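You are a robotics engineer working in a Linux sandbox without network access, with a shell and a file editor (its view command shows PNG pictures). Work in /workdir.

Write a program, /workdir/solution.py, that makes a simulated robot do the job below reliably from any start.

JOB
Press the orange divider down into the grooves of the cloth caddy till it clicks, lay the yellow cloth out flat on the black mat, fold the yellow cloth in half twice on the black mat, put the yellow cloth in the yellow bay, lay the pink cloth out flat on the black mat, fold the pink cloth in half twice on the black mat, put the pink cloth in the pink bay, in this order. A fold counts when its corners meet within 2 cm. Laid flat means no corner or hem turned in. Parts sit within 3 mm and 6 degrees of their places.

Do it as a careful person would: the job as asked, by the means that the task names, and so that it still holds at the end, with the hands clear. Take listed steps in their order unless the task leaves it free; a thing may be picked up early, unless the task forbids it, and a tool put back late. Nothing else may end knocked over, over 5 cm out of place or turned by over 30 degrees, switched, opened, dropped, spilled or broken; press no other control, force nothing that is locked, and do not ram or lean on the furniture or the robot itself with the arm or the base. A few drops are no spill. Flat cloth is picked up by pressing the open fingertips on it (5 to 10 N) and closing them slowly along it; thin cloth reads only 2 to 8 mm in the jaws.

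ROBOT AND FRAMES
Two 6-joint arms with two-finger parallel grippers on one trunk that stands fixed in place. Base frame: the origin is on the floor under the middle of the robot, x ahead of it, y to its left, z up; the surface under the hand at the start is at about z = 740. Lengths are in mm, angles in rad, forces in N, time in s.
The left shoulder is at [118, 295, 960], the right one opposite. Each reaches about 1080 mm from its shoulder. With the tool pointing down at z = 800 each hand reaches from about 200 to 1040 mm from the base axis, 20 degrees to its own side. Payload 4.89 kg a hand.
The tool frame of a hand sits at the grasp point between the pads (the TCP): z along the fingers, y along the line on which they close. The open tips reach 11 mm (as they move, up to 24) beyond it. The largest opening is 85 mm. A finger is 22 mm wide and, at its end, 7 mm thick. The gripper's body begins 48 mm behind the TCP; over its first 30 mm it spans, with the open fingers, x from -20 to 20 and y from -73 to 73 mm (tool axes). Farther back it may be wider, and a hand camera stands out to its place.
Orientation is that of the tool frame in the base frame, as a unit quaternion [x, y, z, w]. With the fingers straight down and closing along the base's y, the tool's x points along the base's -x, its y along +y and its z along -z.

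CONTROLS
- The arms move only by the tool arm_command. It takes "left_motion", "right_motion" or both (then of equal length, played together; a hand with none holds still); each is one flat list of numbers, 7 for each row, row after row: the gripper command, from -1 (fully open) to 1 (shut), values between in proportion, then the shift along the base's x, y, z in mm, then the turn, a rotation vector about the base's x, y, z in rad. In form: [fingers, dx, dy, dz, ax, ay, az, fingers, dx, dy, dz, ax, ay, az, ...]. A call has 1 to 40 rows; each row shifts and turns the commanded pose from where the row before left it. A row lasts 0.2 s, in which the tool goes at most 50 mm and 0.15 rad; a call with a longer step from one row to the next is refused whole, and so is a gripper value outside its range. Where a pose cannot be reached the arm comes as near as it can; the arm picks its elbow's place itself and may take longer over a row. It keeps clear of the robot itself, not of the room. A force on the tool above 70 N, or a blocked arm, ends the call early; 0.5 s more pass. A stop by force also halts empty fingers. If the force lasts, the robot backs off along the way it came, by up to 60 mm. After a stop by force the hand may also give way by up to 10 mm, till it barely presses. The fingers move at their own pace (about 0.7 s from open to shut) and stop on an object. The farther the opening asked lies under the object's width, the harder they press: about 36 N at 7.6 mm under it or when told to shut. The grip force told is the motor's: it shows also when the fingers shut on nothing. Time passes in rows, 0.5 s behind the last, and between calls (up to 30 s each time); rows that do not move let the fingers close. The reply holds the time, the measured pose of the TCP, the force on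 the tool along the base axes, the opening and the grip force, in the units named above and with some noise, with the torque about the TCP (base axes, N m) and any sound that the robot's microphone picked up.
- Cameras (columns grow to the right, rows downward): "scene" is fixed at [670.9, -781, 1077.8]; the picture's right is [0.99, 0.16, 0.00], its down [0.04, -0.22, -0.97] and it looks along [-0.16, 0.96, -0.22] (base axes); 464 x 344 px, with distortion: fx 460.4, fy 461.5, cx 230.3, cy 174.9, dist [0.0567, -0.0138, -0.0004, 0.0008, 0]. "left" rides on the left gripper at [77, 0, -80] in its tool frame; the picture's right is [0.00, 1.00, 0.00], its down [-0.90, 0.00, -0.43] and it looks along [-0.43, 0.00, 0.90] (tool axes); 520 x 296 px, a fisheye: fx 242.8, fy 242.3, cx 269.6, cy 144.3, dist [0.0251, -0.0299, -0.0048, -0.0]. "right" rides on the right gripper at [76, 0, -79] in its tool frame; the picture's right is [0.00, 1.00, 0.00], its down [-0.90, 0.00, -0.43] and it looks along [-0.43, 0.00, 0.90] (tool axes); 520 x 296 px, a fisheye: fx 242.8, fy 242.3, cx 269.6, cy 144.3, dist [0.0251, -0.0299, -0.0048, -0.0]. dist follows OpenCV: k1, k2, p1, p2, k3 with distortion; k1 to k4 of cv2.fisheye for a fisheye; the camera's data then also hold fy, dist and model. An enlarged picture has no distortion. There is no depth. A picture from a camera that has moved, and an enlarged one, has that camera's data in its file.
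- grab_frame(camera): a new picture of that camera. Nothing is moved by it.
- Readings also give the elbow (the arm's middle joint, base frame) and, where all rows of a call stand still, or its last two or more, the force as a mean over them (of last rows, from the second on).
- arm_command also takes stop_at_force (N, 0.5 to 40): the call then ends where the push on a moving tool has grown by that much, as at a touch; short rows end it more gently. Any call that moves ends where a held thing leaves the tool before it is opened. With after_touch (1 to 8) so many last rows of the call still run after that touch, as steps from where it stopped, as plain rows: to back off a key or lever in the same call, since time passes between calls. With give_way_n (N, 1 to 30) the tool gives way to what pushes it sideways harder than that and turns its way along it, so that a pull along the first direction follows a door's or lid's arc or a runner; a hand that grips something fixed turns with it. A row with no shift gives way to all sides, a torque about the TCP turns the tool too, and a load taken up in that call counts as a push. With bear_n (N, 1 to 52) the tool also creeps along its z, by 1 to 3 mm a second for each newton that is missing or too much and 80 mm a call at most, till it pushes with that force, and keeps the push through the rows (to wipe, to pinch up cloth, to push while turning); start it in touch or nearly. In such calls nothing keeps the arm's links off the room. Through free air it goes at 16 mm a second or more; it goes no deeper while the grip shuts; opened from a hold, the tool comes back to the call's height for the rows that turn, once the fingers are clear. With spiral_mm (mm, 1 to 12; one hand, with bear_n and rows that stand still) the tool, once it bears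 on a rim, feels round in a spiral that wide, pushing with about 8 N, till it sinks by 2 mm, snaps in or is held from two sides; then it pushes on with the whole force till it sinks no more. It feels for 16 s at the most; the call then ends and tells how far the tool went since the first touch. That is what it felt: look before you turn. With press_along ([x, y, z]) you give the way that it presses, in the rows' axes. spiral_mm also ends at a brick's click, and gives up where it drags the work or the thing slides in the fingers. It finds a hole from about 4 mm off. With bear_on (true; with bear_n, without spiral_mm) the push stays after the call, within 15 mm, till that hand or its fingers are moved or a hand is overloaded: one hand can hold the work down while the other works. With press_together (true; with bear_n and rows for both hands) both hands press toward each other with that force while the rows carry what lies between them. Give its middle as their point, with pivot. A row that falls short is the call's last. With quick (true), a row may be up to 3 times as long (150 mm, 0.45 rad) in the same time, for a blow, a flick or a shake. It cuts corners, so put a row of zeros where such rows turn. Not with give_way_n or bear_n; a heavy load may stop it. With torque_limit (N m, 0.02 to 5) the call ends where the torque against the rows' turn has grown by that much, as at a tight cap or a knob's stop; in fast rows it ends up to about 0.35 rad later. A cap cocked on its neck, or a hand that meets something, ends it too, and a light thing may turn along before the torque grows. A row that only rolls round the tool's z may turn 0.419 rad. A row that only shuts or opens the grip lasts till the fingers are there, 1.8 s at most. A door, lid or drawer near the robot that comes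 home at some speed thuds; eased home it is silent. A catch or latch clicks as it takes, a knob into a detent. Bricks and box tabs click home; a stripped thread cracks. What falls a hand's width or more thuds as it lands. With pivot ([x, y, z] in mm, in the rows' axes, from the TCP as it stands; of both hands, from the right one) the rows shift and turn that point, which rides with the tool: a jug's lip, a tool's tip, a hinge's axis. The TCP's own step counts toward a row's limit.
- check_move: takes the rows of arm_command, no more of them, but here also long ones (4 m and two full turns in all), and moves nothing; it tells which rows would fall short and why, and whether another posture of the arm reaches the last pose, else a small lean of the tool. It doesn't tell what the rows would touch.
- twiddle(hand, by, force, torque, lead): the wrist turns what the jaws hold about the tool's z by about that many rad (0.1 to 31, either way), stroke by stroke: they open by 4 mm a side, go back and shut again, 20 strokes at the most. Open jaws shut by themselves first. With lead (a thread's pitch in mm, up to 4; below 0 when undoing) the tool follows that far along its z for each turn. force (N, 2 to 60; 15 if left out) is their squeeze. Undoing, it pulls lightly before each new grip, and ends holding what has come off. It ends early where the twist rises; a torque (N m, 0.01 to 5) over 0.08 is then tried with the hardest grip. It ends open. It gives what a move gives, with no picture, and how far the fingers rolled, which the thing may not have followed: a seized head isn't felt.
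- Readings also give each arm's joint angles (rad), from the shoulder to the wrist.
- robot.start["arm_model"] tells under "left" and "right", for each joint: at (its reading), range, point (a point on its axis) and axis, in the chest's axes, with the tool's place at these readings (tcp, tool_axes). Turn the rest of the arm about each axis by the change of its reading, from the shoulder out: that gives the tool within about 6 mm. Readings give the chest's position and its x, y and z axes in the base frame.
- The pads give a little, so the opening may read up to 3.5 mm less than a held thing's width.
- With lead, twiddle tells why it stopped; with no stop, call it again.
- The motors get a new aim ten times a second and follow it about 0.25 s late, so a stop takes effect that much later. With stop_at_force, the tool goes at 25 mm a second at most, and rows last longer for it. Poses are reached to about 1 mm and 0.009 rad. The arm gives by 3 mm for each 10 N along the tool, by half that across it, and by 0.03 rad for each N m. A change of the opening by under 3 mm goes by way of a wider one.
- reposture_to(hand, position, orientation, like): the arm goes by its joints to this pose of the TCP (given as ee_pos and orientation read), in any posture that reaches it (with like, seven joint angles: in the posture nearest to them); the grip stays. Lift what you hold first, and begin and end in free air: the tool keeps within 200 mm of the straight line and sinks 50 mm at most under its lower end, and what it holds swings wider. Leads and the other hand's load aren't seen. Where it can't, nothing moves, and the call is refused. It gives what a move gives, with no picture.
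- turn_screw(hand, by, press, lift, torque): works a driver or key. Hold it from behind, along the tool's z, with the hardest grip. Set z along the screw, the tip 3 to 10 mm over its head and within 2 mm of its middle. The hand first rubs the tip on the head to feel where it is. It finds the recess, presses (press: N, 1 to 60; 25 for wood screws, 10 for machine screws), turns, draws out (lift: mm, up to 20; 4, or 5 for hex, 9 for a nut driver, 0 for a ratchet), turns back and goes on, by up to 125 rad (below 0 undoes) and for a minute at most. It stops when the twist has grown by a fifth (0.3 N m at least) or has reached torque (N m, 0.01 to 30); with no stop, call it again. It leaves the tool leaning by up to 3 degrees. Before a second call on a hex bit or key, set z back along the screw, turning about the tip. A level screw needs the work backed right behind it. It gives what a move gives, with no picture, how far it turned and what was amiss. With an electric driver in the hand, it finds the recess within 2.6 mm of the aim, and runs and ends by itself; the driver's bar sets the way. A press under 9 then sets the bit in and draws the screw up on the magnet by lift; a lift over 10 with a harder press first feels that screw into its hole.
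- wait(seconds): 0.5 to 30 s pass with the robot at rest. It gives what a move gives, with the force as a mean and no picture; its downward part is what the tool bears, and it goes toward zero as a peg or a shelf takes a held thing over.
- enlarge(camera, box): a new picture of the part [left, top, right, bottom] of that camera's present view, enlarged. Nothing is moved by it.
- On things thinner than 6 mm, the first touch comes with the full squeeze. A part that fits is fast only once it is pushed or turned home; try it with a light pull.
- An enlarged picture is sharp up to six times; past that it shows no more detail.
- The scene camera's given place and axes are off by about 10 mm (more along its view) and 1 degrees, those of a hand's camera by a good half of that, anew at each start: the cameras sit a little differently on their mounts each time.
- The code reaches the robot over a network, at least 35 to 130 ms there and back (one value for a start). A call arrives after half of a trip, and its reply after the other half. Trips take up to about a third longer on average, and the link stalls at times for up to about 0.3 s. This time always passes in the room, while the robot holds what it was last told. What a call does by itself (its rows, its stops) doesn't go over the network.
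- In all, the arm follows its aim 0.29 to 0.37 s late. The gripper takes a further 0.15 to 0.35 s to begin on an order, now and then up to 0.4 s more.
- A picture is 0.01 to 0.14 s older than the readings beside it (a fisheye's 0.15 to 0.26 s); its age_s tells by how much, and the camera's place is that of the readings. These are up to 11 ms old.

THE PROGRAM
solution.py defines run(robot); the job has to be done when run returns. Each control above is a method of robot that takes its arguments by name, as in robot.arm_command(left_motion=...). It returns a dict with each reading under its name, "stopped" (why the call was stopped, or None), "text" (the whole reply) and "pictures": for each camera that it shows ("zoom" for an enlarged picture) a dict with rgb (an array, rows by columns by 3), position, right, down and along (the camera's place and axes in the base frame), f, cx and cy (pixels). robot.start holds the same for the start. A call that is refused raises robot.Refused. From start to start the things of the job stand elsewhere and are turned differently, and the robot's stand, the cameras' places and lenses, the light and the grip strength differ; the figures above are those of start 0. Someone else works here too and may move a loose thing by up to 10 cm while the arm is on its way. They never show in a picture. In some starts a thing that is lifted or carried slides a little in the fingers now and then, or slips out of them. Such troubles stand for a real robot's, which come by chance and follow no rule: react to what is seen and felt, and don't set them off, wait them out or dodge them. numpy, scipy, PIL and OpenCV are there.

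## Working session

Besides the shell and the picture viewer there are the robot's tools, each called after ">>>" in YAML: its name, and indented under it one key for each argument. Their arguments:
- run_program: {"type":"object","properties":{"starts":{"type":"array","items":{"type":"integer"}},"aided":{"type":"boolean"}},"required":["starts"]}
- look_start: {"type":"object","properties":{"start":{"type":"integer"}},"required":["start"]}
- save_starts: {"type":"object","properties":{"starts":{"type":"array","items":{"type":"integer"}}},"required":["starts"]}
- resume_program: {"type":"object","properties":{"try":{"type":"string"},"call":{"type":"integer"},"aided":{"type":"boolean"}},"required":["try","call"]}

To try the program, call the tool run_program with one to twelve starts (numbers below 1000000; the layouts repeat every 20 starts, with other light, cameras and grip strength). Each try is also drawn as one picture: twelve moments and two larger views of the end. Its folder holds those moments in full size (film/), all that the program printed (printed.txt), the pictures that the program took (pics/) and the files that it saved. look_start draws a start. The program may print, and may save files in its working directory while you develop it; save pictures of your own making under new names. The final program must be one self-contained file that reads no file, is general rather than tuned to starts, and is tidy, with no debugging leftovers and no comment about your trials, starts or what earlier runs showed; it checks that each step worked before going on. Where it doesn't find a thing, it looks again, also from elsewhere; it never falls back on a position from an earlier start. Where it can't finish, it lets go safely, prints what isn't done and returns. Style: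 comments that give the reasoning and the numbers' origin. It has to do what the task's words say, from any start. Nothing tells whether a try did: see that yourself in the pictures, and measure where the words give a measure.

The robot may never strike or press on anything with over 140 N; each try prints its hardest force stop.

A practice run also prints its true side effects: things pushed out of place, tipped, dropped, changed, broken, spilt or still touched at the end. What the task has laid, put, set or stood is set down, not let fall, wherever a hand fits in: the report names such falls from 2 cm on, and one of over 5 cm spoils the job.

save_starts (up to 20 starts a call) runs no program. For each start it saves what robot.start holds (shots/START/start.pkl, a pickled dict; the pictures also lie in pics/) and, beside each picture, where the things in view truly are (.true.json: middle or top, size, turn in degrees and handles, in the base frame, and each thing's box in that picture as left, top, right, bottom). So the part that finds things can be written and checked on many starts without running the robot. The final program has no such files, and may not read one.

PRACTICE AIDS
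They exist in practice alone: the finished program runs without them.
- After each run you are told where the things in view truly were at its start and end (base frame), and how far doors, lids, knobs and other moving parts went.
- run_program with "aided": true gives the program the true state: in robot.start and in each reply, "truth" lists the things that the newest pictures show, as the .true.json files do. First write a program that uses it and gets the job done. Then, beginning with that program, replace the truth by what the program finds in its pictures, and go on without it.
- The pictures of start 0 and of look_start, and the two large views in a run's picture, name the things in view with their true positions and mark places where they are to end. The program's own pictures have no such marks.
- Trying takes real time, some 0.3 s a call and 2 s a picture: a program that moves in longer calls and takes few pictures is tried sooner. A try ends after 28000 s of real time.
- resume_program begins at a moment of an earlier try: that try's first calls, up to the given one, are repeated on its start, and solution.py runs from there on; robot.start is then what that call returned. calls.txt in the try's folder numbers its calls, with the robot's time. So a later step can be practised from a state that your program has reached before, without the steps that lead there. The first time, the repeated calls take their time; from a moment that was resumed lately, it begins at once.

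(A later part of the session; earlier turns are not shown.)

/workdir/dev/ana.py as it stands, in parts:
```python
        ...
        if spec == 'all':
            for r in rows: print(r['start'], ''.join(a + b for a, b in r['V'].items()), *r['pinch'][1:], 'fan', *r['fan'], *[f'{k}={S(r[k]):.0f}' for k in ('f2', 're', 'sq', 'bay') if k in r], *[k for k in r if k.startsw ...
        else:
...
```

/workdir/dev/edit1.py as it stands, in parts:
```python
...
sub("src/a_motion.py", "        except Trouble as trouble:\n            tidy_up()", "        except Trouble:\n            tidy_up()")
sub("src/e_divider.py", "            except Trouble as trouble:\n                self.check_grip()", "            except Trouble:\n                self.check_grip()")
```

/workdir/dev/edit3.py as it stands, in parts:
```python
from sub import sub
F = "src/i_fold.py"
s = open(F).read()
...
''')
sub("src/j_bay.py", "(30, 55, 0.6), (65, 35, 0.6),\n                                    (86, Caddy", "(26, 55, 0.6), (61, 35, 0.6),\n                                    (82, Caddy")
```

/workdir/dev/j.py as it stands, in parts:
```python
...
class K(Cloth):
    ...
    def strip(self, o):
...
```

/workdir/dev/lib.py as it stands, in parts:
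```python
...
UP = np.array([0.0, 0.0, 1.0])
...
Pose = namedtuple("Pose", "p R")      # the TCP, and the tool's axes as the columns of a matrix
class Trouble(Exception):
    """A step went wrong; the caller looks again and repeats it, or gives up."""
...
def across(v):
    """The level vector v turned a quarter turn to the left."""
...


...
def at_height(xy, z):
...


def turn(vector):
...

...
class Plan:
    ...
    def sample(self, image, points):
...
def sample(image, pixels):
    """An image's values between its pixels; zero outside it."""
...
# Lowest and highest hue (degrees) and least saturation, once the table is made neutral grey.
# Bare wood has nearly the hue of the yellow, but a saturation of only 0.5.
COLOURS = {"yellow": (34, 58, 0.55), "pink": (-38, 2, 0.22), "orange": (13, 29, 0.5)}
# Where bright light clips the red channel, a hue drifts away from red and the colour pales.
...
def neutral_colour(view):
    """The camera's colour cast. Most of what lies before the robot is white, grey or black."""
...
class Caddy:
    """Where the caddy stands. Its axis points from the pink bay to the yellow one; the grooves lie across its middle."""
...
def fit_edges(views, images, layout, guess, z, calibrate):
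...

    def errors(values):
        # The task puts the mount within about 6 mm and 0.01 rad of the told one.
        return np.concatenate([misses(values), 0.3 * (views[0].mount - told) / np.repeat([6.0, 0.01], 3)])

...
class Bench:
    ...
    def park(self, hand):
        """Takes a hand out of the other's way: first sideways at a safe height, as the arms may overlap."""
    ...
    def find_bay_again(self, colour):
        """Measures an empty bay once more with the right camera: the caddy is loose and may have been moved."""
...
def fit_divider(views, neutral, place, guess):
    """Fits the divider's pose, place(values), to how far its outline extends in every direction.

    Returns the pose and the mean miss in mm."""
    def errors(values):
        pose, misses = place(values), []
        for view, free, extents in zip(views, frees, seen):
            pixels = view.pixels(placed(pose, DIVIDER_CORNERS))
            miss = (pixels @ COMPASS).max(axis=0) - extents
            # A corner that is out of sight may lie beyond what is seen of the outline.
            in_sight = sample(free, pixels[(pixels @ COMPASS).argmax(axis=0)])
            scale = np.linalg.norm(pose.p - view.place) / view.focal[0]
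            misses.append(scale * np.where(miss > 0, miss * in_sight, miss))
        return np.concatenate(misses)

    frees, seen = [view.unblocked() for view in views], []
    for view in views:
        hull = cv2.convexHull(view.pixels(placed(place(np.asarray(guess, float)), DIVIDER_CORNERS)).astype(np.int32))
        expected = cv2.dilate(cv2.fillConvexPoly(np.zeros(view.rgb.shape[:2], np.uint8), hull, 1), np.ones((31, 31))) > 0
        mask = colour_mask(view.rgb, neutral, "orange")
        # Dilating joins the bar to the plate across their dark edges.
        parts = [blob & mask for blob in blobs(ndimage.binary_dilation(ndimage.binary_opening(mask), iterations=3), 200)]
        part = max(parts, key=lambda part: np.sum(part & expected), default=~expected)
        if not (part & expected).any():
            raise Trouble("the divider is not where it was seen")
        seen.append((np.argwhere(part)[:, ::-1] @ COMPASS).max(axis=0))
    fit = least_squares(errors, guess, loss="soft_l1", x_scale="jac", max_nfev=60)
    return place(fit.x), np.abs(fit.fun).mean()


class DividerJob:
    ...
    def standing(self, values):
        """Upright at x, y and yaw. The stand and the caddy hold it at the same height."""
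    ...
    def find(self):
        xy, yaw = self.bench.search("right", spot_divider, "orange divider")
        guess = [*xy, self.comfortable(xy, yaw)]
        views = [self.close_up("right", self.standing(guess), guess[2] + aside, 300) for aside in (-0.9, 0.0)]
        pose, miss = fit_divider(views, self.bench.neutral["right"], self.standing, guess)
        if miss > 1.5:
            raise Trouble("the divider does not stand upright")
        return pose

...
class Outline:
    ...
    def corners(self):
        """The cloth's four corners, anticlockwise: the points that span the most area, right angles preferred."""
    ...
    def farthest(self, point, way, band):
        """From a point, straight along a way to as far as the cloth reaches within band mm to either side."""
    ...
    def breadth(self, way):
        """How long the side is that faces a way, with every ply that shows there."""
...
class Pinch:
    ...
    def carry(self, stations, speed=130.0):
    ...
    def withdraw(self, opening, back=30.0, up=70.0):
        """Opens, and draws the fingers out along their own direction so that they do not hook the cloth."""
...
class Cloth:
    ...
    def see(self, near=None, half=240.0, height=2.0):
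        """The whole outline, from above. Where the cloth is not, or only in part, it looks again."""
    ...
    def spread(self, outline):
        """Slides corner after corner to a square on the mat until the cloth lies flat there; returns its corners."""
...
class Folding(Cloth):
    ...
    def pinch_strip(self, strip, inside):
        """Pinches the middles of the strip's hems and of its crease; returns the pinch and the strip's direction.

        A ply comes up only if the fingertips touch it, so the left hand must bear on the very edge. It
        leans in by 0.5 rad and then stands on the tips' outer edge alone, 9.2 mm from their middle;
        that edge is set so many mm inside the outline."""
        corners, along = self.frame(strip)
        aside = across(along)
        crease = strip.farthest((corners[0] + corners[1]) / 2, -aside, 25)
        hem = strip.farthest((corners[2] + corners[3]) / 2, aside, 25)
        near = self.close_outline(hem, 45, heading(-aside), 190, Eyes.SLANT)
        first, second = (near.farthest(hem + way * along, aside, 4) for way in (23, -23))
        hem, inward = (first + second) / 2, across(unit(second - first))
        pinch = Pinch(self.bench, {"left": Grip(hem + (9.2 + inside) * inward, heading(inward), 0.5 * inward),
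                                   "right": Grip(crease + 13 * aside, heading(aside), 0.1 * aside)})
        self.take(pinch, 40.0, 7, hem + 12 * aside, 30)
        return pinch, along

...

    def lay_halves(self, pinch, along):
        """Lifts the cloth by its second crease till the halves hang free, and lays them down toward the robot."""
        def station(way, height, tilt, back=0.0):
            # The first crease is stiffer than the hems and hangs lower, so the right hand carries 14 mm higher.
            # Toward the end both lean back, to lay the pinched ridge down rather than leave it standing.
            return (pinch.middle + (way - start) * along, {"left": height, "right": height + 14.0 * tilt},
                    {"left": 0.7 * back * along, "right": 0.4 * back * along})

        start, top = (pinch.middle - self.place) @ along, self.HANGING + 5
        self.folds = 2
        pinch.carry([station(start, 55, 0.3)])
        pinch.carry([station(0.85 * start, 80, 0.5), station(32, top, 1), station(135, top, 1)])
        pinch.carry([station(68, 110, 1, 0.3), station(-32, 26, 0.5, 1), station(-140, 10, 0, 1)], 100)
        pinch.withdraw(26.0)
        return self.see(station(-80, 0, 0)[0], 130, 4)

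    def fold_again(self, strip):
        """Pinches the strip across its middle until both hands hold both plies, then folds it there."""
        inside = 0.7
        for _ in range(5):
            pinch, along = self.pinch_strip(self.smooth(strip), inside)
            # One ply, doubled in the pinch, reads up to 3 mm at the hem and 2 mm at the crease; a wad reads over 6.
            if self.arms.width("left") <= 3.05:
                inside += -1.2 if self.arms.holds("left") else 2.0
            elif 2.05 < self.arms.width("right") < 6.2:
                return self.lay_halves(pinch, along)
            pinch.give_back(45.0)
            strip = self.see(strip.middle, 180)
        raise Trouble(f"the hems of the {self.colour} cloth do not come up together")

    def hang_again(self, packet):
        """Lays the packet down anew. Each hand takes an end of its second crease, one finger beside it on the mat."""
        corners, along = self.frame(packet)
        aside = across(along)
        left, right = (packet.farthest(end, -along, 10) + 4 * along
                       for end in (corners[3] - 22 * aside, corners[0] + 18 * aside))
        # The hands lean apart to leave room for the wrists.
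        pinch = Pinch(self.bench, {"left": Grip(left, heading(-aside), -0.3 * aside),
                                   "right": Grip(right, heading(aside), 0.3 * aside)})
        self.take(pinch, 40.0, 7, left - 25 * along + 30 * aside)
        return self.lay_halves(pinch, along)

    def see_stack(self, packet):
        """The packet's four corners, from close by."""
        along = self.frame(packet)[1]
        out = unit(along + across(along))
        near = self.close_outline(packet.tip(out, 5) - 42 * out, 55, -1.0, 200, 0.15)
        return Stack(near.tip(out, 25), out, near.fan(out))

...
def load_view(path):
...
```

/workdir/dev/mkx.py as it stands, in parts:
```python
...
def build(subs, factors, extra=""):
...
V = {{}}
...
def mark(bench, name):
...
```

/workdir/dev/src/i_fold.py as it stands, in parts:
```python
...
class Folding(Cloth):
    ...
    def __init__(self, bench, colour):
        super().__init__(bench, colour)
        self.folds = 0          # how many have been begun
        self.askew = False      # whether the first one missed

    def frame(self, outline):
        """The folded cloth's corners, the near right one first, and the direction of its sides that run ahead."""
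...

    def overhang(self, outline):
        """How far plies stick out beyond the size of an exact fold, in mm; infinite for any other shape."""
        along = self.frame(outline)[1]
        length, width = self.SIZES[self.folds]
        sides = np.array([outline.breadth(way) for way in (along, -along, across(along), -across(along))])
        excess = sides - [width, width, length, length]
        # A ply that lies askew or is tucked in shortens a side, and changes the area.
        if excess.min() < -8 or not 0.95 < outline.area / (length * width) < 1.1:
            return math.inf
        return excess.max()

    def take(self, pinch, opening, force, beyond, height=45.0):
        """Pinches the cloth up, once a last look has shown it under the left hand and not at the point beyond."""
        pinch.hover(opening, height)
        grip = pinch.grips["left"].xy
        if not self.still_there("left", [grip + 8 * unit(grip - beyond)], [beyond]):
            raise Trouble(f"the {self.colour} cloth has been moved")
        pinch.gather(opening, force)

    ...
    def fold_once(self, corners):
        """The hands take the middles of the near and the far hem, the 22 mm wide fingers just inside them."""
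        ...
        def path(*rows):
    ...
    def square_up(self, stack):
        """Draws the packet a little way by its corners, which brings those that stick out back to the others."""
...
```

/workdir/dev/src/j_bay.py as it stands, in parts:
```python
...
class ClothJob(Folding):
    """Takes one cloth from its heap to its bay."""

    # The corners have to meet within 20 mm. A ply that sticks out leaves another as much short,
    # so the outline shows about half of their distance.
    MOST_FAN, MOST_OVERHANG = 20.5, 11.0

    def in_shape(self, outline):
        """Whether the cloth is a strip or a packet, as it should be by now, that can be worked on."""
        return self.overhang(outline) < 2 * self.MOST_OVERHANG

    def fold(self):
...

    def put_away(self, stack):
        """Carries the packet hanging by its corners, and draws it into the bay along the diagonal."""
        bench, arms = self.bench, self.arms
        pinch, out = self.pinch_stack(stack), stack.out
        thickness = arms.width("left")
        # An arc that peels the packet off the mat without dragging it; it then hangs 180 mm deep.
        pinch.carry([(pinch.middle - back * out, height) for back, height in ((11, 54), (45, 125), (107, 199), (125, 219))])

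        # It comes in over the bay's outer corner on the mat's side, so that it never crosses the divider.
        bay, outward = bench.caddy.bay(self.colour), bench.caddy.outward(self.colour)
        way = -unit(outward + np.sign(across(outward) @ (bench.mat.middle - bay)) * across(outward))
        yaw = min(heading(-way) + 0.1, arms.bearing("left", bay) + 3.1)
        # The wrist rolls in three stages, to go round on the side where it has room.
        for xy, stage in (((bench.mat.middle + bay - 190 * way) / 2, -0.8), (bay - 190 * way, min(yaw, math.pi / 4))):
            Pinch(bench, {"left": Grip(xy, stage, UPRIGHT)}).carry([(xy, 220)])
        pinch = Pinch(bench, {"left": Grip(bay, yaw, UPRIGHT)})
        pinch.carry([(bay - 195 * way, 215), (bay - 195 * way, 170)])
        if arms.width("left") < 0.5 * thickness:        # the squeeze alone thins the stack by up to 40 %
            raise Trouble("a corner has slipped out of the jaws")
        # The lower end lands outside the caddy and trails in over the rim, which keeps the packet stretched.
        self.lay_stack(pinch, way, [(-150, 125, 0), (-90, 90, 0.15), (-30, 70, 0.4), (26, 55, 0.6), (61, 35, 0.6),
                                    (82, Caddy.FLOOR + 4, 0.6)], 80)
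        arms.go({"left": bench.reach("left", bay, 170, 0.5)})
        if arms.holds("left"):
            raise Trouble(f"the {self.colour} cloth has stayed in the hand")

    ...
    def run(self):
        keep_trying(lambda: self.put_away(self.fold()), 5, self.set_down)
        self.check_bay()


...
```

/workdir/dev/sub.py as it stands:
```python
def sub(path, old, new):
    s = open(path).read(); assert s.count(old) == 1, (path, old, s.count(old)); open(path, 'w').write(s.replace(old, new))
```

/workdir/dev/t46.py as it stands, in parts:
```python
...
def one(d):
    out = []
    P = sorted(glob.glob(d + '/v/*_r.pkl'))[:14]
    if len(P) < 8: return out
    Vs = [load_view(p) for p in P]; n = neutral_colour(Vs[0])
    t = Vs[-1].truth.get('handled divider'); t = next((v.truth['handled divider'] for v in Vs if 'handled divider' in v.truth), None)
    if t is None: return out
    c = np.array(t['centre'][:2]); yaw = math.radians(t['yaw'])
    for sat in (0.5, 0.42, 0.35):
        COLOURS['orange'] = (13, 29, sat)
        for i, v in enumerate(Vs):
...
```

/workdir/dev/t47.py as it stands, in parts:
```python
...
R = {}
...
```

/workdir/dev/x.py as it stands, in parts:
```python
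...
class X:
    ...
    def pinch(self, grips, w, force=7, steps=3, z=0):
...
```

```bash
cd /workdir/dev; cat > edit4.py <<'EOF'
from sub import sub
sub("src/c_survey.py", '"orange": (13, 29, 0.5)}', '"orange": (13, 29, 0.35)}')
sub("src/c_survey.py", "# Bare wood has nearly the hue of the yellow, but a saturation of only 0.5.\n",
    "# Bare wood has nearly the hue of the yellow, but a saturation of only 0.5; the orange plate\n# pales to 0.4 where it is seen at a grazing angle.\n")
sub("src/e_divider.py", "    def errors(values):\n        pose, misses", "    def errors(values, rough):\n        pose, misses")
sub("src/e_divider.py", "in_sight = sample(", "in_sight = rough or sample(")
sub("src/e_divider.py", '''    fit = least_squares(errors, guess, loss="soft_l1", x_scale="jac", max_nfev=60)
''', '''    # The first fit counts every corner as seen, or it could settle with one end pushed out of the picture.
    for rough in (True, False):
        fit = least_squares(errors, guess, args=(rough,), loss="soft_l1", x_scale="jac", max_nfev=60)
        guess = fit.x
''')
sub("src/e_divider.py", "if miss > 1.5:", "if miss > 2.0:      # a good fit misses by 0.5 mm")
# fold 2: keep the shallow touchdown and the shifted hem grip, drop the re-hang
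F = "src/i_fold.py"
s = open(F).read()
s = s[:s.index("    def hang_again(")] + s[s.index("    def see_stack("):]
a, b = s.index("    def lay_halves("), s.index("    def fold_again(")
s = s[:a] + '''    def lay_halves(self, pinch, along):
        """Lifts the strip across its middle till the halves hang free, and lays them down toward the robot."""
        def station(way, height, tilt, back=0.0):
            # The crease is stiffer than the hems and hangs lower, so the right hand carries 14 mm higher.
            # Toward the end both lean back, to lay the pinched ridge down rather than leave it standing.
            return (pinch.middle + way * along, {"left": height, "right": height + 14.0 * tilt},
                    {"left": 0.7 * back * along, "right": 0.4 * back * along})

        self.folds = 2
        top = self.HANGING + 5
        pinch.carry([station(0, 55, 0.3)])
        pinch.carry([station(0, 80, 0.5), station(32, top, 1), station(135, top, 1)])
        # The foremost corner flares 20 mm ahead and would be rolled under, so the ends first brush
        # lightly over the mat for 60 mm, which sweeps them all back.
        pinch.carry([station(125, 140, 1), station(65, 120, 1, 0.3), station(28, 70, 0.8, 0.6),
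                     station(-32, 26, 0.5, 1), station(-140, 10, 0, 1)], 100)
        pinch.withdraw(26.0)
        return self.see(pinch.middle - 80 * along, 130, 4)

''' + s[b:]
open(F, "w").write(s)
sub(F, "        hem = strip.farthest((corners[2] + corners[3]) / 2, aside, 25)\n",
       "        # The half that lands underneath falls 6 mm short, so it is given that much more.\n        hem = strip.farthest((corners[2] + corners[3]) / 2 + 3 * along, aside, 25)\n")
EOF
python3 edit4.py; cat src/*.py dbg.py > lib.py; cat > t45.py <<'EOF'
from lib import *
d = '/workdir/runs/048_start503/v/'
n = neutral_colour(load_view(d + '002_r')); V = [load_view(d + f'{k:03d}_r') for k in (15, 16)]
rng = np.random.default_rng(0); R = []
for _ in range(40):
    try: p, m = fit_divider(V, n, lambda x: Pose(at_height(x, 744), turn(x[2] * UP)), [780, -194, .2] + rng.uniform(-1, 1, 3) * [60, 15, .3]); R.append(round(float(m), 1))
    except Trouble: R.append(-1)
print(sorted(R))
EOF
python3 t45.py; sed -i 's/for sat in (0.5, 0.42, 0.35)/for sat in (0.35,)/' t46.py; python3 t46.py; python3 t47.py | head -2
```

```text
[0.7, 0.7, 0.7, 0.7, 0.7, 0.7, 0.7, 0.7, 0.7, 0.7, 0.7, 0.7, 0.7, 0.7, 0.7, 0.7, 0.7, 0.7, 0.7, 0.7, 0.7, 0.7, 0.7, 0.7, 0.7, 0.7, 0.7, 0.7, 0.7, 0.7, 0.7, 0.7, 0.7, 0.7, 0.7, 0.7, 0.7, 0.7, 0.7, 0.7]
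0.35 spot 137 none 0 wrong [('048_start503', 41), ('048_start503', 48), ('048_start503', 49)]
  fit 59 miss [0.35 0.46 0.59 0.7 ] err [0.05 0.3 ] [0.37 0.37] [0.89 0.95]
0.5 47 [0.55 0.23 0.24 0.08] [0.15 0.45 0.56 0.52] [0.85 1.15 1.77 1.  ]
0.35 47 [0.36 0.32 0.4  0.13] [0.07 0.45 0.55 0.48] [0.55 1.24 1.78 0.9 ]
```

```bash
cd /workdir/dev; cat > edit5.py <<'EOF'
from sub import sub
F = "src/i_fold.py"
s = open(F).read()
a, b = s.index("    def overhang("), s.index("    def take(")
s = s[:a] + '''    def overhang(self, outline):
        """By how many mm the sides miss the size of an exact fold; infinite if the area is far off too."""
        length, width = self.SIZES[self.folds]
        if not 0.8 < outline.area / (length * width) < 1.25:
            return math.inf
        along = self.frame(outline)[1]
        sides = np.array([outline.breadth(way) for way in (along, -along, across(along), -across(along))])
        return np.abs(sides - [width, width, length, length]).max()

''' + s[b:]
open(F, "w").write(s)
J = "src/j_bay.py"
s = open(J).read()
a, b = s.index("    # The corners have to meet within 20 mm."), s.index("    def put_away(")
s = s[:a] + '''    MOST_FAN = 20.5         # the corners have to meet within 20 mm; the picture overstates their distance a little
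    MOST_OVERHANG = 20.0    # a good fold keeps its sides within 15 mm
    WORKABLE = 35.0         # beyond this overhang the cloth is no strip or packet at all

    def fold(self):
        """Takes up the work from the state in which the cloth is seen to be; returns the packet's corners."""
        def checked(outline):
            overhang = self.overhang(outline)
            if overhang > self.WORKABLE:
                raise Trouble(f"the {self.colour} cloth does not lie as it was folded")
            self.neat &= overhang < self.MOST_OVERHANG
            return outline

        outline = self.see(half=190.0)
        while self.folds and self.overhang(outline) > self.WORKABLE:
            self.folds -= 1
        if self.folds == 0:
            self.neat = True
            outline = checked(self.fold_once(self.spread(outline)))
        if self.folds == 1:
            outline = checked(self.fold_again(outline))
        self.bench.find_bay_again(self.colour)
        self.bench.park("right")
        stack = self.see_stack(outline)
        if stack.fan > self.MOST_FAN:
            stack = self.see_stack(checked(self.square_up(stack)))
        if not self.neat or stack.fan > self.MOST_FAN:
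            print(f"The corners of the {self.colour} cloth may lie over 2 cm apart.")
        return stack

''' + s[b:]
open(J, "w").write(s)
sub(J, "self.fold()), 5, ", "self.fold()), 4, ")
sub(F, "        self.askew = False      # whether the first one missed\n", "        self.neat = True        # whether all of them came out at their size\n")
EOF
python3 edit5.py; cat > x3.py <<'EOF'
from mkx import build
build([
 ('stack.tip - 22.0 * stack.out', 'stack.tip - V["Q"] * stack.out'),
 ('(26, 55, 0.6), (61, 35, 0.6),\n                                    (82, Caddy.FLOOR + 4, 0.6)', '(26, 55, V["K"]), (61, 35, V["K"]), (85 - 0.6 * V["T"], Caddy.FLOOR + 4, V["K"])'),
 ('path((end + 5, low - 1.5, 0.45))', 'path((end + V["T"], low + V["H"], 0.45))'),
 ('path((end + 5, low + 120, 0.45))', 'path((end + V["T"], low + 120, 0.45))'),
 ('        # The pat comes slanting', '        mark(self.bench, "released")\n        # The pat comes slanting'),
 ('4, self.set_down', '2, self.set_down'),
], dict(Q=(22, 18), K=(0.6, 0.85), T=(5, 12), H=(-1.5, 1)))
EOF
python3 x3.py; sed -i "s/('f2', 're', 'sq', 'bay')/('f2', 're', 'sq', 'released', 'bay')/" ana.py
```

```text
(no output)
```

>>> run_program:
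  starts: [520,521,522,503,524,525,526,527,528,529,530,531]
  aided: true

```text
start 520: the program ran to its end; ended at 775 s after 506 calls; force stops 0; side effects: none; picture: runs/049_start520/film.png
truly, at the start (base frame, mm): handled divider middle [620.0, -181.0, 788.0], turned 3.0 degrees; yellow cloth middle [630.0, 671.0, 755.0], its own corners [[554.0, 775.0, 747.0], [554.0, 568.0, 744.0], [705.0, 582.0, 741.0], [712.0, 776.0, 741.0]], 36% lying open; black mat top [730.0, 330.0, 740.0], turned 90.0 degrees; yellow bay top [828.0, 0.0, 744.0], turned 90.0 degrees; pink cloth middle [831.0, 671.0, 754.0], its own corners [[723.0, 769.0, 743.0], [744.0, 578.0, 741.0], [887.0, 573.0, 741.0], [900.0, 764.0, 741.0]], 37% lying open; pink bay top [632.0, 0.0, 744.0], turned 90.0 degrees; cloth caddy middle [730.0, 0.0, 760.0], turned -90.0 degrees; divider stand middle [620.0, -181.0, 751.0], turned 3.0 degrees
truly, at the end (base frame, mm): handled divider middle [730.0, 0.0, 789.0], turned 91.0 degrees; yellow cloth middle [843.0, 9.0, 748.0], its own corners [[773.0, -72.0, 745.0], [770.0, -64.0, 753.0], [769.0, -56.0, 751.0], [786.0, -56.0, 763.0]], 28% lying open; black mat top [730.0, 330.0, 740.0], turned 90.0 degrees; yellow bay top [828.0, 1.0, 744.0], turned 90.0 degrees; pink cloth middle [635.0, -8.0, 750.0], its own corners [[710.0, -77.0, 745.0], [711.0, -79.0, 746.0], [702.0, -80.0, 746.0], [711.0, -75.0, 752.0]], 26% lying open; pink bay top [632.0, -1.0, 744.0], turned 90.0 degrees; silicone spacer middle [380.0, -305.0, 749.0], turned -90.0 degrees; silicone spacer middle [392.0, -355.0, 749.0], turned -90.0 degrees; divider stand middle [620.0, -182.0, 751.0], turned 4.0 degrees; carriage plate middle [540.0, -370.0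, 762.0], turned -90.0 degrees; silicone spacer middle [380.0, -405.0, 749.0], turned -90.0 degrees; silicone spacer middle [392.0, -455.0, 749.0], turned -90.0 degrees; belt clamp middle [380.0, -530.0, 749.0], turned -96.0 degrees; cloth caddy middle [730.0, 0.0, 760.0], turned -90.0 degrees
The job is done.

start 521: the program ran to its end; ended at 777 s after 551 calls; force stops 0; side effects: none; picture: runs/049_start521/film.png
truly, at the start (base frame, mm): handled divider middle [673.0, -190.0, 788.0], turned 20.0 degrees; yellow cloth middle [630.0, 671.0, 755.0], its own corners [[554.0, 775.0, 747.0], [554.0, 568.0, 744.0], [705.0, 582.0, 741.0], [712.0, 776.0, 741.0]], 36% lying open; black mat top [730.0, 330.0, 740.0], turned 90.0 degrees; yellow bay top [828.0, 0.0, 744.0], turned 90.0 degrees; pink cloth middle [831.0, 671.0, 754.0], its own corners [[723.0, 769.0, 743.0], [744.0, 578.0, 741.0], [887.0, 573.0, 741.0], [900.0, 764.0, 741.0]], 37% lying open; pink bay top [632.0, 0.0, 744.0], turned 90.0 degrees; cloth caddy middle [730.0, 0.0, 760.0], turned -90.0 degrees; divider stand middle [673.0, -190.0, 751.0], turned 20.0 degrees
truly, at the end (base frame, mm): handled divider middle [731.0, 0.0, 789.0], turned 90.0 degrees; yellow cloth middle [724.0, 356.0, 743.0], its own corners [[570.0, 449.0, 744.0], [566.0, 381.0, 741.0], [866.0, 421.0, 741.0], [851.0, 446.0, 741.0]], 55% lying open; black mat top [730.0, 330.0, 740.0], turned 90.0 degrees; yellow bay top [829.0, 0.0, 744.0], turned 90.0 degrees; pink cloth middle [831.0, 670.0, 754.0], its own corners [[723.0, 769.0, 743.0], [747.0, 571.0, 741.0], [887.0, 573.0, 741.0], [900.0, 764.0, 741.0]], 38% lying open; pink bay top [633.0, 0.0, 744.0], turned 90.0 degrees;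 silicone spacer middle [380.0, -305.0, 749.0], turned -90.0 degrees; silicone spacer middle [392.0, -355.0, 749.0], turned -90.0 degrees; carriage plate middle [540.0, -370.0, 762.0], turned -90.0 degrees; carriage rest middle [540.0, -370.0, 747.0], turned -90.0 degrees; silicone spacer middle [380.0, -405.0, 749.0], turned -90.0 degrees; divider stand middle [673.0, -190.0, 751.0], turned 20.0 degrees; silicone spacer middle [392.0, -455.0, 749.0], turned -90.0 degrees; belt clamp middle [380.0, -530.0, 749.0], turned -96.0 degrees; cloth caddy middle [731.0, 0.0, 760.0], turned -90.0 degrees
Stopped because the yellow cloth will not lie flat. Not done: folding the yellow cloth and putting it away; folding the pink cloth and putting it away.

start 522: the program ran to its end; ended at 653 s after 423 calls; force stops 0; side effects: none; picture: runs/049_start522/film.png
truly, at the start (base frame, mm): handled divider middle [620.0, -191.0, 788.0], turned 12.0 degrees; yellow cloth middle [630.0, 671.0, 755.0], its own corners [[554.0, 775.0, 747.0], [554.0, 568.0, 744.0], [705.0, 582.0, 741.0], [712.0, 776.0, 741.0]], 36% lying open; black mat top [730.0, 330.0, 740.0], turned 90.0 degrees; yellow bay top [828.0, 0.0, 744.0], turned 90.0 degrees; pink cloth middle [831.0, 671.0, 754.0], its own corners [[723.0, 769.0, 743.0], [744.0, 578.0, 741.0], [887.0, 573.0, 741.0], [900.0, 764.0, 741.0]], 37% lying open; pink bay top [632.0, 0.0, 744.0], turned 90.0 degrees; cloth caddy middle [730.0, 0.0, 760.0], turned -90.0 degrees; divider stand middle [620.0, -191.0, 751.0], turned 12.0 degrees; silicone spacer middle [380.0, -305.0, 749.0], turned -90.0 degrees
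truly, at the end (base frame, mm): handled divider middle [730.0, -1.0, 789.0], turned 90.0 degrees; yellow cloth middle [839.0, 4.0, 749.0], its own corners [[762.0, -60.0, 745.0], [757.0, -55.0, 748.0], [758.0, -52.0, 751.0], [760.0, -61.0, 753.0]], 27% lying open; black mat top [730.0, 330.0, 740.0], turned 90.0 degrees; yellow bay top [828.0, -1.0, 744.0], turned 90.0 degrees; pink cloth middle [632.0, -8.0, 748.0], its own corners [[707.0, -73.0, 749.0], [705.0, -77.0, 749.0], [704.0, -75.0, 751.0], [709.0, -75.0, 753.0]], 26% lying open; pink bay top [632.0, -1.0, 744.0], turned 90.0 degrees; silicone spacer middle [380.0, -305.0, 749.0], turned -90.0 degrees; silicone spacer middle [392.0, -355.0, 749.0], turned -90.0 degrees; divider stand middle [620.0, -191.0, 751.0], turned 12.0 degrees; carriage plate middle [540.0, -370.0, 762.0], turned -90.0 degrees; silicone spacer middle [380.0, -405.0, 749.0], turned -90.0 degrees; silicone spacer middle [392.0, -455.0, 749.0], turned -90.0 degrees; belt clamp middle [380.0, -530.0, 749.0], turned -96.0 degrees; cloth caddy middle [730.0, -1.0, 760.0], turned -90.0 degrees
The job is done.

start 503: the program ran to its end; ended at 650 s after 444 calls; force stops 0; side effects: none; picture: runs/049_start503/film.png
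truly, at the start (base frame, mm): handled divider middle [780.0, -194.0, 788.0], turned 11.0 degrees; yellow cloth middle [630.0, 671.0, 755.0], its own corners [[554.0, 775.0, 747.0], [553.0, 568.0, 744.0], [705.0, 582.0, 741.0], [712.0, 776.0, 741.0]], 36% lying open; black mat top [730.0, 330.0, 740.0], turned 90.0 degrees; yellow bay top [828.0, 0.0, 744.0], turned 90.0 degrees; pink cloth middle [831.0, 671.0, 754.0], its own corners [[723.0, 769.0, 743.0], [744.0, 579.0, 741.0], [886.0, 574.0, 741.0], [900.0, 764.0, 741.0]], 37% lying open; pink bay top [632.0, 0.0, 744.0], turned 90.0 degrees; cloth caddy middle [730.0, 0.0, 760.0], turned -90.0 degrees; divider stand middle [780.0, -194.0, 751.0], turned 11.0 degrees
truly, at the end (base frame, mm): handled divider middle [733.0, -4.0, 789.0], turned 91.0 degrees; yellow cloth middle [826.0, -12.0, 748.0], its own corners [[753.0, -86.0, 745.0], [746.0, -81.0, 751.0], [747.0, -69.0, 750.0], [751.0, -71.0, 753.0]], 28% lying open; black mat top [730.0, 330.0, 740.0], turned 90.0 degrees; yellow bay top [831.0, -3.0, 744.0], turned 91.0 degrees; pink cloth middle [636.0, -10.0, 752.0], its own corners [[719.0, -77.0, 749.0], [706.0, -84.0, 750.0], [702.0, -79.0, 759.0], [710.0, -71.0, 755.0]], 26% lying open; pink bay top [635.0, -6.0, 744.0], turned 91.0 degrees; silicone spacer middle [380.0, -305.0, 749.0], turned -90.0 degrees; silicone spacer middle [392.0, -355.0, 749.0], turned -90.0 degrees; carriage plate middle [540.0, -370.0, 762.0], turned -90.0 degrees; silicone spacer middle [380.0, -405.0, 749.0], turned -90.0 degrees; silicone spacer middle [392.0, -455.0, 749.0], turned -90.0 degrees; belt clamp middle [380.0, -530.0, 749.0], turned -96.0 degrees; divider stand middle [780.0, -193.0, 751.0],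 turned 11.0 degrees; cloth caddy middle [733.0, -4.0, 760.0], turned -89.0 degrees
The job is done.

start 524: the program ran to its end; ended at 662 s after 430 calls; force stops 0; side effects: none; picture: runs/049_start524/film.png
truly, at the start (base frame, mm): handled divider middle [726.0, -195.0, 788.0], turned -13.0 degrees; yellow cloth middle [630.0, 671.0, 755.0], its own corners [[554.0, 775.0, 747.0], [554.0, 568.0, 744.0], [705.0, 582.0, 741.0], [712.0, 776.0, 741.0]], 36% lying open; black mat top [730.0, 330.0, 740.0], turned 90.0 degrees; yellow bay top [828.0, 0.0, 744.0], turned 90.0 degrees; pink cloth middle [831.0, 671.0, 754.0], its own corners [[723.0, 769.0, 743.0], [744.0, 578.0, 741.0], [887.0, 573.0, 741.0], [900.0, 764.0, 741.0]], 37% lying open; pink bay top [632.0, 0.0, 744.0], turned 90.0 degrees; cloth caddy middle [730.0, 0.0, 760.0], turned -90.0 degrees; divider stand middle [726.0, -195.0, 751.0], turned -13.0 degrees; silicone spacer middle [380.0, -305.0, 749.0], turned -90.0 degrees; carriage plate middle [540.0, -370.0, 762.0], turned -90.0 degrees
truly, at the end (base frame, mm): handled divider middle [731.0, 0.0, 789.0], turned 90.0 degrees; yellow cloth middle [832.0, 2.0, 749.0], its own corners [[765.0, -74.0, 745.0], [756.0, -67.0, 745.0], [756.0, -63.0, 748.0], [759.0, -70.0, 751.0]], 26% lying open; black mat top [730.0, 330.0, 740.0], turned 90.0 degrees; yellow bay top [829.0, 0.0, 744.0], turned 90.0 degrees; pink cloth middle [636.0, -8.0, 748.0], its own corners [[710.0, -80.0, 750.0], [707.0, -77.0, 751.0], [705.0, -75.0, 754.0], [710.0, -76.0, 756.0]], 27% lying open; pink bay top [633.0, 0.0, 744.0], turned 90.0 degrees; silicone spacer middle [380.0, -305.0, 749.0], turned -90.0 degrees; silicone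 spacer middle [392.0, -355.0, 749.0], turned -90.0 degrees; carriage plate middle [540.0, -370.0, 762.0], turned -90.0 degrees; silicone spacer middle [380.0, -405.0, 749.0], turned -90.0 degrees; silicone spacer middle [392.0, -455.0, 749.0], turned -90.0 degrees; divider stand middle [726.0, -195.0, 751.0], turned -13.0 degrees; belt clamp middle [380.0, -530.0, 749.0], turned -96.0 degrees; cloth caddy middle [731.0, 0.0, 760.0], turned -90.0 degrees
The job is done.

start 525: the program ran to its end; ended at 661 s after 441 calls; force stops 0; side effects: none; picture: runs/049_start525/film.png
truly, at the start (base frame, mm): handled divider middle [632.0, -184.0, 788.0], turned 22.0 degrees; yellow cloth middle [630.0, 671.0, 755.0], its own corners [[554.0, 775.0, 747.0], [554.0, 568.0, 744.0], [705.0, 582.0, 741.0], [712.0, 776.0, 741.0]], 36% lying open; black mat top [730.0, 330.0, 740.0], turned 90.0 degrees; yellow bay top [828.0, 0.0, 744.0], turned 90.0 degrees; pink cloth middle [831.0, 671.0, 754.0], its own corners [[723.0, 769.0, 743.0], [744.0, 578.0, 741.0], [887.0, 573.0, 741.0], [900.0, 764.0, 741.0]], 37% lying open; pink bay top [632.0, 0.0, 744.0], turned 90.0 degrees; cloth caddy middle [730.0, 0.0, 760.0], turned -90.0 degrees; divider stand middle [632.0, -184.0, 751.0], turned 22.0 degrees
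truly, at the end (base frame, mm): handled divider middle [731.0, -2.0, 789.0], turned 90.0 degrees; yellow cloth middle [818.0, -1.0, 748.0], its own corners [[761.0, -87.0, 745.0], [753.0, -78.0, 749.0], [753.0, -73.0, 751.0], [754.0, -78.0, 753.0]], 27% lying open; black mat top [730.0, 330.0, 740.0], turned 90.0 degrees; yellow bay top [829.0, -1.0, 744.0], turned 90.0 degrees; pink cloth middle [647.0, -20.0, 753.0], its own corners [[715.0, -87.0, 756.0], [706.0, -62.0, 748.0], [719.0, -84.0, 756.0], [723.0, -88.0, 757.0]], 25% lying open; pink bay top [633.0, -2.0, 744.0], turned 90.0 degrees; silicone spacer middle [380.0, -305.0, 749.0], turned -90.0 degrees; silicone spacer middle [392.0, -355.0, 749.0], turned -90.0 degrees; carriage plate middle [540.0, -370.0, 762.0], turned -90.0 degrees; divider stand middle [632.0, -184.0, 751.0], turned 22.0 degrees; silicone spacer middle [380.0, -405.0, 749.0], turned -90.0 degrees; silicone spacer middle [392.0, -455.0, 749.0], turned -90.0 degrees; belt clamp middle [380.0, -530.0, 749.0], turned -96.0 degrees; cloth caddy middle [731.0, -2.0, 760.0], turned -90.0 degrees
The job is done.

start 526: the program ran to its end; ended at 583 s after 378 calls; force stops 0; side effects: none; picture: runs/049_start526/film.png
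truly, at the start (base frame, mm): handled divider middle [607.0, -171.0, 788.0], turned -6.0 degrees; yellow cloth middle [630.0, 671.0, 755.0], its own corners [[554.0, 775.0, 747.0], [554.0, 568.0, 744.0], [705.0, 582.0, 741.0], [712.0, 776.0, 741.0]], 36% lying open; black mat top [730.0, 330.0, 740.0], turned 90.0 degrees; yellow bay top [828.0, 0.0, 744.0], turned 90.0 degrees; pink cloth middle [831.0, 671.0, 754.0], its own corners [[723.0, 769.0, 743.0], [744.0, 578.0, 741.0], [887.0, 573.0, 741.0], [900.0, 764.0, 741.0]], 37% lying open; pink bay top [632.0, 0.0, 744.0], turned 90.0 degrees; cloth caddy middle [730.0, 0.0, 760.0], turned -90.0 degrees; divider stand middle [607.0, -171.0, 751.0], turned -6.0 degrees; silicone spacer middle [380.0, -305.0, 749.0], turned -90.0 degrees; carriage plate middle [540.0, -370.0, 762.0], turned -90.0 degrees
truly, at the end (base frame, mm): handled divider middle [731.0, 0.0, 789.0], turned 90.0 degrees; yellow cloth middle [832.0, 1.0, 749.0], its own corners [[763.0, -71.0, 745.0], [754.0, -63.0, 745.0], [754.0, -62.0, 747.0], [754.0, -66.0, 749.0]], 27% lying open; black mat top [730.0, 330.0, 740.0], turned 90.0 degrees; yellow bay top [829.0, 0.0, 744.0], turned 90.0 degrees; pink cloth middle [630.0, -6.0, 748.0], its own corners [[712.0, -67.0, 746.0], [714.0, -66.0, 747.0], [704.0, -69.0, 751.0], [711.0, -64.0, 751.0]], 27% lying open; pink bay top [633.0, 0.0, 744.0], turned 90.0 degrees; silicone spacer middle [380.0, -305.0, 749.0], turned -90.0 degrees; silicone spacer middle [392.0, -355.0, 749.0], turned -90.0 degrees; divider stand middle [607.0, -171.0, 751.0], turned -6.0 degrees; carriage plate middle [540.0, -370.0, 762.0], turned -90.0 degrees; silicone spacer middle [380.0, -405.0, 749.0], turned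 -90.0 degrees; silicone spacer middle [392.0, -455.0, 749.0], turned -90.0 degrees; belt clamp middle [380.0, -530.0, 749.0], turned -96.0 degrees; cloth caddy middle [731.0, 0.0, 760.0], turned -90.0 degrees
The job is done.

start 527: the program ran to its end; ended at 673 s after 440 calls; force stops 0; side effects: none; picture: runs/049_start527/film.png
truly, at the start (base frame, mm): handled divider middle [612.0, -170.0, 788.0], turned 1.0 degrees; yellow cloth middle [630.0, 671.0, 755.0], its own corners [[554.0, 775.0, 747.0], [554.0, 568.0, 744.0], [705.0, 582.0, 741.0], [712.0, 776.0, 741.0]], 36% lying open; black mat top [730.0, 330.0, 740.0], turned 90.0 degrees; yellow bay top [828.0, 0.0, 744.0], turned 90.0 degrees; pink cloth middle [831.0, 671.0, 754.0], its own corners [[723.0, 769.0, 743.0], [744.0, 578.0, 741.0], [887.0, 573.0, 741.0], [900.0, 764.0, 741.0]], 37% lying open; pink bay top [632.0, 0.0, 744.0], turned 90.0 degrees; divider stand middle [612.0, -170.0, 751.0], turned 1.0 degrees; cloth caddy middle [730.0, 0.0, 760.0], turned -90.0 degrees
truly, at the end (base frame, mm): handled divider middle [731.0, -2.0, 789.0], turned 90.0 degrees; yellow cloth middle [825.0, -4.0, 748.0], its own corners [[757.0, -80.0, 745.0], [753.0, -74.0, 747.0], [752.0, -73.0, 754.0], [753.0, -75.0, 755.0]], 27% lying open; black mat top [730.0, 330.0, 740.0], turned 90.0 degrees; yellow bay top [829.0, -1.0, 744.0], turned 90.0 degrees; pink cloth middle [626.0, 6.0, 749.0], its own corners [[700.0, -65.0, 749.0], [697.0, -67.0, 748.0], [694.0, -65.0, 750.0], [700.0, -63.0, 754.0]], 27% lying open; pink bay top [633.0, -2.0, 744.0], turned 90.0 degrees; silicone spacer middle [380.0, -305.0, 749.0], turned -90.0 degrees; silicone spacer middle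 [392.0, -355.0, 749.0], turned -90.0 degrees; divider stand middle [612.0, -170.0, 751.0], turned 1.0 degrees; carriage plate middle [540.0, -370.0, 762.0], turned -90.0 degrees; carriage rest middle [540.0, -370.0, 747.0], turned -90.0 degrees; silicone spacer middle [380.0, -405.0, 749.0], turned -90.0 degrees; silicone spacer middle [392.0, -455.0, 749.0], turned -90.0 degrees; belt clamp middle [380.0, -530.0, 749.0], turned -96.0 degrees; cloth caddy middle [731.0, -2.0, 760.0], turned -90.0 degrees
The job is done.

start 528: the program ran to its end; ended at 971 s after 623 calls; force stops 0; side effects: none; picture: runs/049_start528/film.png
truly, at the start (base frame, mm): handled divider middle [648.0, -204.0, 788.0], turned -6.0 degrees; yellow cloth middle [630.0, 671.0, 755.0], its own corners [[554.0, 775.0, 747.0], [554.0, 568.0, 744.0], [705.0, 582.0, 741.0], [712.0, 776.0, 741.0]], 36% lying open; black mat top [730.0, 330.0, 740.0], turned 90.0 degrees; yellow bay top [828.0, 0.0, 744.0], turned 90.0 degrees; pink cloth middle [831.0, 671.0, 754.0], its own corners [[723.0, 769.0, 743.0], [744.0, 578.0, 741.0], [887.0, 573.0, 741.0], [900.0, 764.0, 741.0]], 37% lying open; pink bay top [632.0, 0.0, 744.0], turned 90.0 degrees; cloth caddy middle [730.0, 0.0, 760.0], turned -90.0 degrees; divider stand middle [648.0, -204.0, 751.0], turned -6.0 degrees
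truly, at the end (base frame, mm): handled divider middle [730.0, 0.0, 789.0], turned 90.0 degrees; yellow cloth middle [824.0, -3.0, 748.0], its own corners [[760.0, -78.0, 745.0], [752.0, -74.0, 746.0], [751.0, -72.0, 752.0], [750.0, -73.0, 753.0]], 28% lying open; black mat top [730.0, 330.0, 740.0], turned 90.0 degrees; yellow bay top [828.0, 0.0, 744.0], turned 90.0 degrees; pink cloth middle [617.0, 367.0, 745.0], its own corners [[691.0, 284.0, 744.0], [671.0, 283.0, 741.0], [667.0, 287.0, 744.0], [675.0, 291.0, 746.0]], 28% lying open; pink bay top [632.0, 0.0, 744.0], turned 90.0 degrees; silicone spacer middle [380.0, -305.0, 749.0], turned -90.0 degrees; silicone spacer middle [392.0, -355.0, 749.0], turned -90.0 degrees; carriage plate middle [540.0, -370.0, 762.0], turned -90.0 degrees; silicone spacer middle [380.0, -405.0, 749.0], turned -90.0 degrees; divider stand middle [648.0, -205.0, 751.0], turned -5.0 degrees; silicone spacer middle [392.0, -455.0, 749.0], turned -90.0 degrees; belt clamp middle [380.0, -530.0, 749.0], turned -96.0 degrees; cloth caddy middle [730.0, 0.0, 760.0], turned -90.0 degrees
The corners of the pink cloth may lie over 2 cm apart.
Stopped because the pink cloth will not lie flat. Not done: folding the pink cloth and putting it away.

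start 529: the program ran to its end; ended at 629 s after 409 calls; force stops 0; side effects: none; picture: runs/049_start529/film.png
truly, at the start (base frame, mm): handled divider middle [644.0, -168.0, 788.0], turned -18.0 degrees; yellow cloth middle [630.0, 671.0, 755.0], its own corners [[554.0, 775.0, 747.0], [554.0, 568.0, 744.0], [705.0, 582.0, 741.0], [712.0, 776.0, 741.0]], 36% lying open; black mat top [730.0, 330.0, 740.0], turned 90.0 degrees; yellow bay top [828.0, 0.0, 744.0], turned 90.0 degrees; pink cloth middle [831.0, 671.0, 754.0], its own corners [[723.0, 769.0, 743.0], [744.0, 578.0, 741.0], [887.0, 573.0, 741.0], [900.0, 764.0, 741.0]], 37% lying open; pink bay top [632.0, 0.0, 744.0], turned 90.0 degrees; cloth caddy middle [730.0, 0.0, 760.0], turned -90.0 degrees; divider stand middle [644.0, -168.0, 751.0], turned -18.0 degrees
truly, at the end (base frame, mm): handled divider middle [731.0, 1.0, 789.0], turned 90.0 degrees; yellow cloth middle [824.0, -2.0, 749.0], its own corners [[747.0, -73.0, 748.0], [750.0, -72.0, 750.0], [752.0, -64.0, 751.0], [755.0, -73.0, 753.0]], 27% lying open; black mat top [730.0, 330.0, 740.0], turned 90.0 degrees; yellow bay top [829.0, 1.0, 744.0], turned 90.0 degrees; pink cloth middle [630.0, -4.0, 748.0], its own corners [[707.0, -73.0, 748.0], [703.0, -73.0, 749.0], [702.0, -72.0, 751.0], [706.0, -71.0, 755.0]], 26% lying open; pink bay top [633.0, 1.0, 744.0], turned 90.0 degrees; silicone spacer middle [380.0, -305.0, 749.0], turned -90.0 degrees; silicone spacer middle [392.0, -355.0, 749.0], turned -90.0 degrees; carriage plate middle [540.0, -370.0, 762.0], turned -90.0 degrees; carriage rest middle [540.0, -370.0, 747.0], turned -90.0 degrees; silicone spacer middle [380.0, -405.0, 749.0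], turned -90.0 degrees; divider stand middle [644.0, -168.0, 751.0], turned -18.0 degrees; silicone spacer middle [392.0, -455.0, 749.0], turned -90.0 degrees; belt clamp middle [380.0, -530.0, 749.0], turned -96.0 degrees; cloth caddy middle [731.0, 1.0, 760.0], turned -90.0 degrees
The corners of the yellow cloth may lie over 2 cm apart.
The job is done.

start 530: the program ran to its end; ended at 571 s after 381 calls; force stops 0; side effects: none; picture: runs/049_start530/film.png
truly, at the start (base frame, mm): handled divider middle [707.0, -206.0, 788.0], turned -4.0 degrees; yellow cloth middle [630.0, 671.0, 755.0], its own corners [[554.0, 775.0, 747.0], [554.0, 568.0, 744.0], [705.0, 582.0, 741.0], [712.0, 776.0, 741.0]], 36% lying open; black mat top [730.0, 330.0, 740.0], turned 90.0 degrees; yellow bay top [828.0, 0.0, 744.0], turned 90.0 degrees; pink cloth middle [831.0, 671.0, 754.0], its own corners [[723.0, 769.0, 743.0], [744.0, 578.0, 741.0], [887.0, 573.0, 741.0], [900.0, 764.0, 741.0]], 37% lying open; pink bay top [632.0, 0.0, 744.0], turned 90.0 degrees; cloth caddy middle [730.0, 0.0, 760.0], turned -90.0 degrees; divider stand middle [707.0, -206.0, 751.0], turned -4.0 degrees
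truly, at the end (base frame, mm): handled divider middle [731.0, 0.0, 789.0], turned 90.0 degrees; yellow cloth middle [824.0, 0.0, 749.0], its own corners [[759.0, -71.0, 745.0], [754.0, -56.0, 745.0], [750.0, -64.0, 749.0], [752.0, -72.0, 751.0]], 27% lying open; black mat top [730.0, 330.0, 740.0], turned 90.0 degrees; yellow bay top [829.0, 0.0, 744.0], turned 90.0 degrees; pink cloth middle [639.0, -15.0, 750.0], its own corners [[723.0, -75.0, 745.0], [717.0, -79.0, 753.0], [710.0, -80.0, 756.0], [712.0, -77.0, 757.0]], 26% lying open; pink bay top [633.0, 0.0, 744.0], turned 90.0 degrees; silicone spacer middle [380.0, -305.0, 749.0], turned -90.0 degrees; silicone spacer middle [392.0, -355.0, 749.0], turned -90.0 degrees; carriage plate middle [540.0, -370.0, 762.0], turned -90.0 degrees; silicone spacer middle [380.0, -405.0, 749.0], turned -90.0 degrees; silicone spacer middle [392.0, -455.0, 749.0], turned -90.0 degrees; divider stand middle [707.0, -206.0, 751.0], turned -4.0 degrees; belt clamp middle [380.0, -530.0, 749.0], turned -96.0 degrees; cloth caddy middle [731.0, 0.0, 760.0], turned -90.0 degrees
The job is done.

start 531: the program ran to its end; ended at 611 s after 397 calls; force stops 0; side effects: none; picture: runs/049_start531/film.png
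truly, at the start (base frame, mm): handled divider middle [750.0, -177.0, 788.0], turned -26.0 degrees; yellow cloth middle [630.0, 671.0, 755.0], its own corners [[554.0, 775.0, 747.0], [554.0, 568.0, 744.0], [705.0, 582.0, 741.0], [712.0, 776.0, 741.0]], 36% lying open; black mat top [730.0, 330.0, 740.0], turned 90.0 degrees; yellow bay top [828.0, 0.0, 744.0], turned 90.0 degrees; pink cloth middle [831.0, 671.0, 754.0], its own corners [[723.0, 769.0, 743.0], [744.0, 578.0, 741.0], [887.0, 573.0, 741.0], [900.0, 764.0, 741.0]], 37% lying open; pink bay top [632.0, 0.0, 744.0], turned 90.0 degrees; cloth caddy middle [730.0, 0.0, 760.0], turned -90.0 degrees; divider stand middle [750.0, -177.0, 751.0], turned -26.0 degrees
truly, at the end (base frame, mm): handled divider middle [730.0, 0.0, 789.0], turned 90.0 degrees; yellow cloth middle [824.0, -1.0, 749.0], its own corners [[754.0, -76.0, 745.0], [749.0, -68.0, 747.0], [748.0, -65.0, 747.0], [749.0, -72.0, 752.0]], 27% lying open; black mat top [730.0, 330.0, 740.0], turned 90.0 degrees; yellow bay top [828.0, 0.0, 744.0], turned 90.0 degrees; pink cloth middle [569.0, 34.0, 758.0], its own corners [[433.0, -3.0, 744.0], [462.0, -11.0, 742.0], [691.0, -61.0, 754.0], [702.0, -28.0, 757.0]], 34% lying open; pink bay top [632.0, 0.0, 744.0], turned 90.0 degrees; silicone spacer middle [380.0, -305.0, 749.0], turned -90.0 degrees; silicone spacer middle [392.0, -355.0, 749.0], turned -90.0 degrees; carriage plate middle [540.0, -370.0, 762.0], turned -90.0 degrees; silicone spacer middle [380.0, -405.0, 749.0], turned -90.0 degrees; silicone spacer middle [392.0, -455.0, 749.0], turned -90.0 degrees; divider stand middle [750.0, -177.0, 751.0], turned -26.0 degrees; belt clamp middle [380.0, -530.0, 749.0], turned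 -96.0 degrees; cloth caddy middle [730.0, 0.0, 760.0], turned -90.0 degrees
Stopped because the pink cloth hangs over the rim. Not done: folding the pink cloth and putting it away.
```

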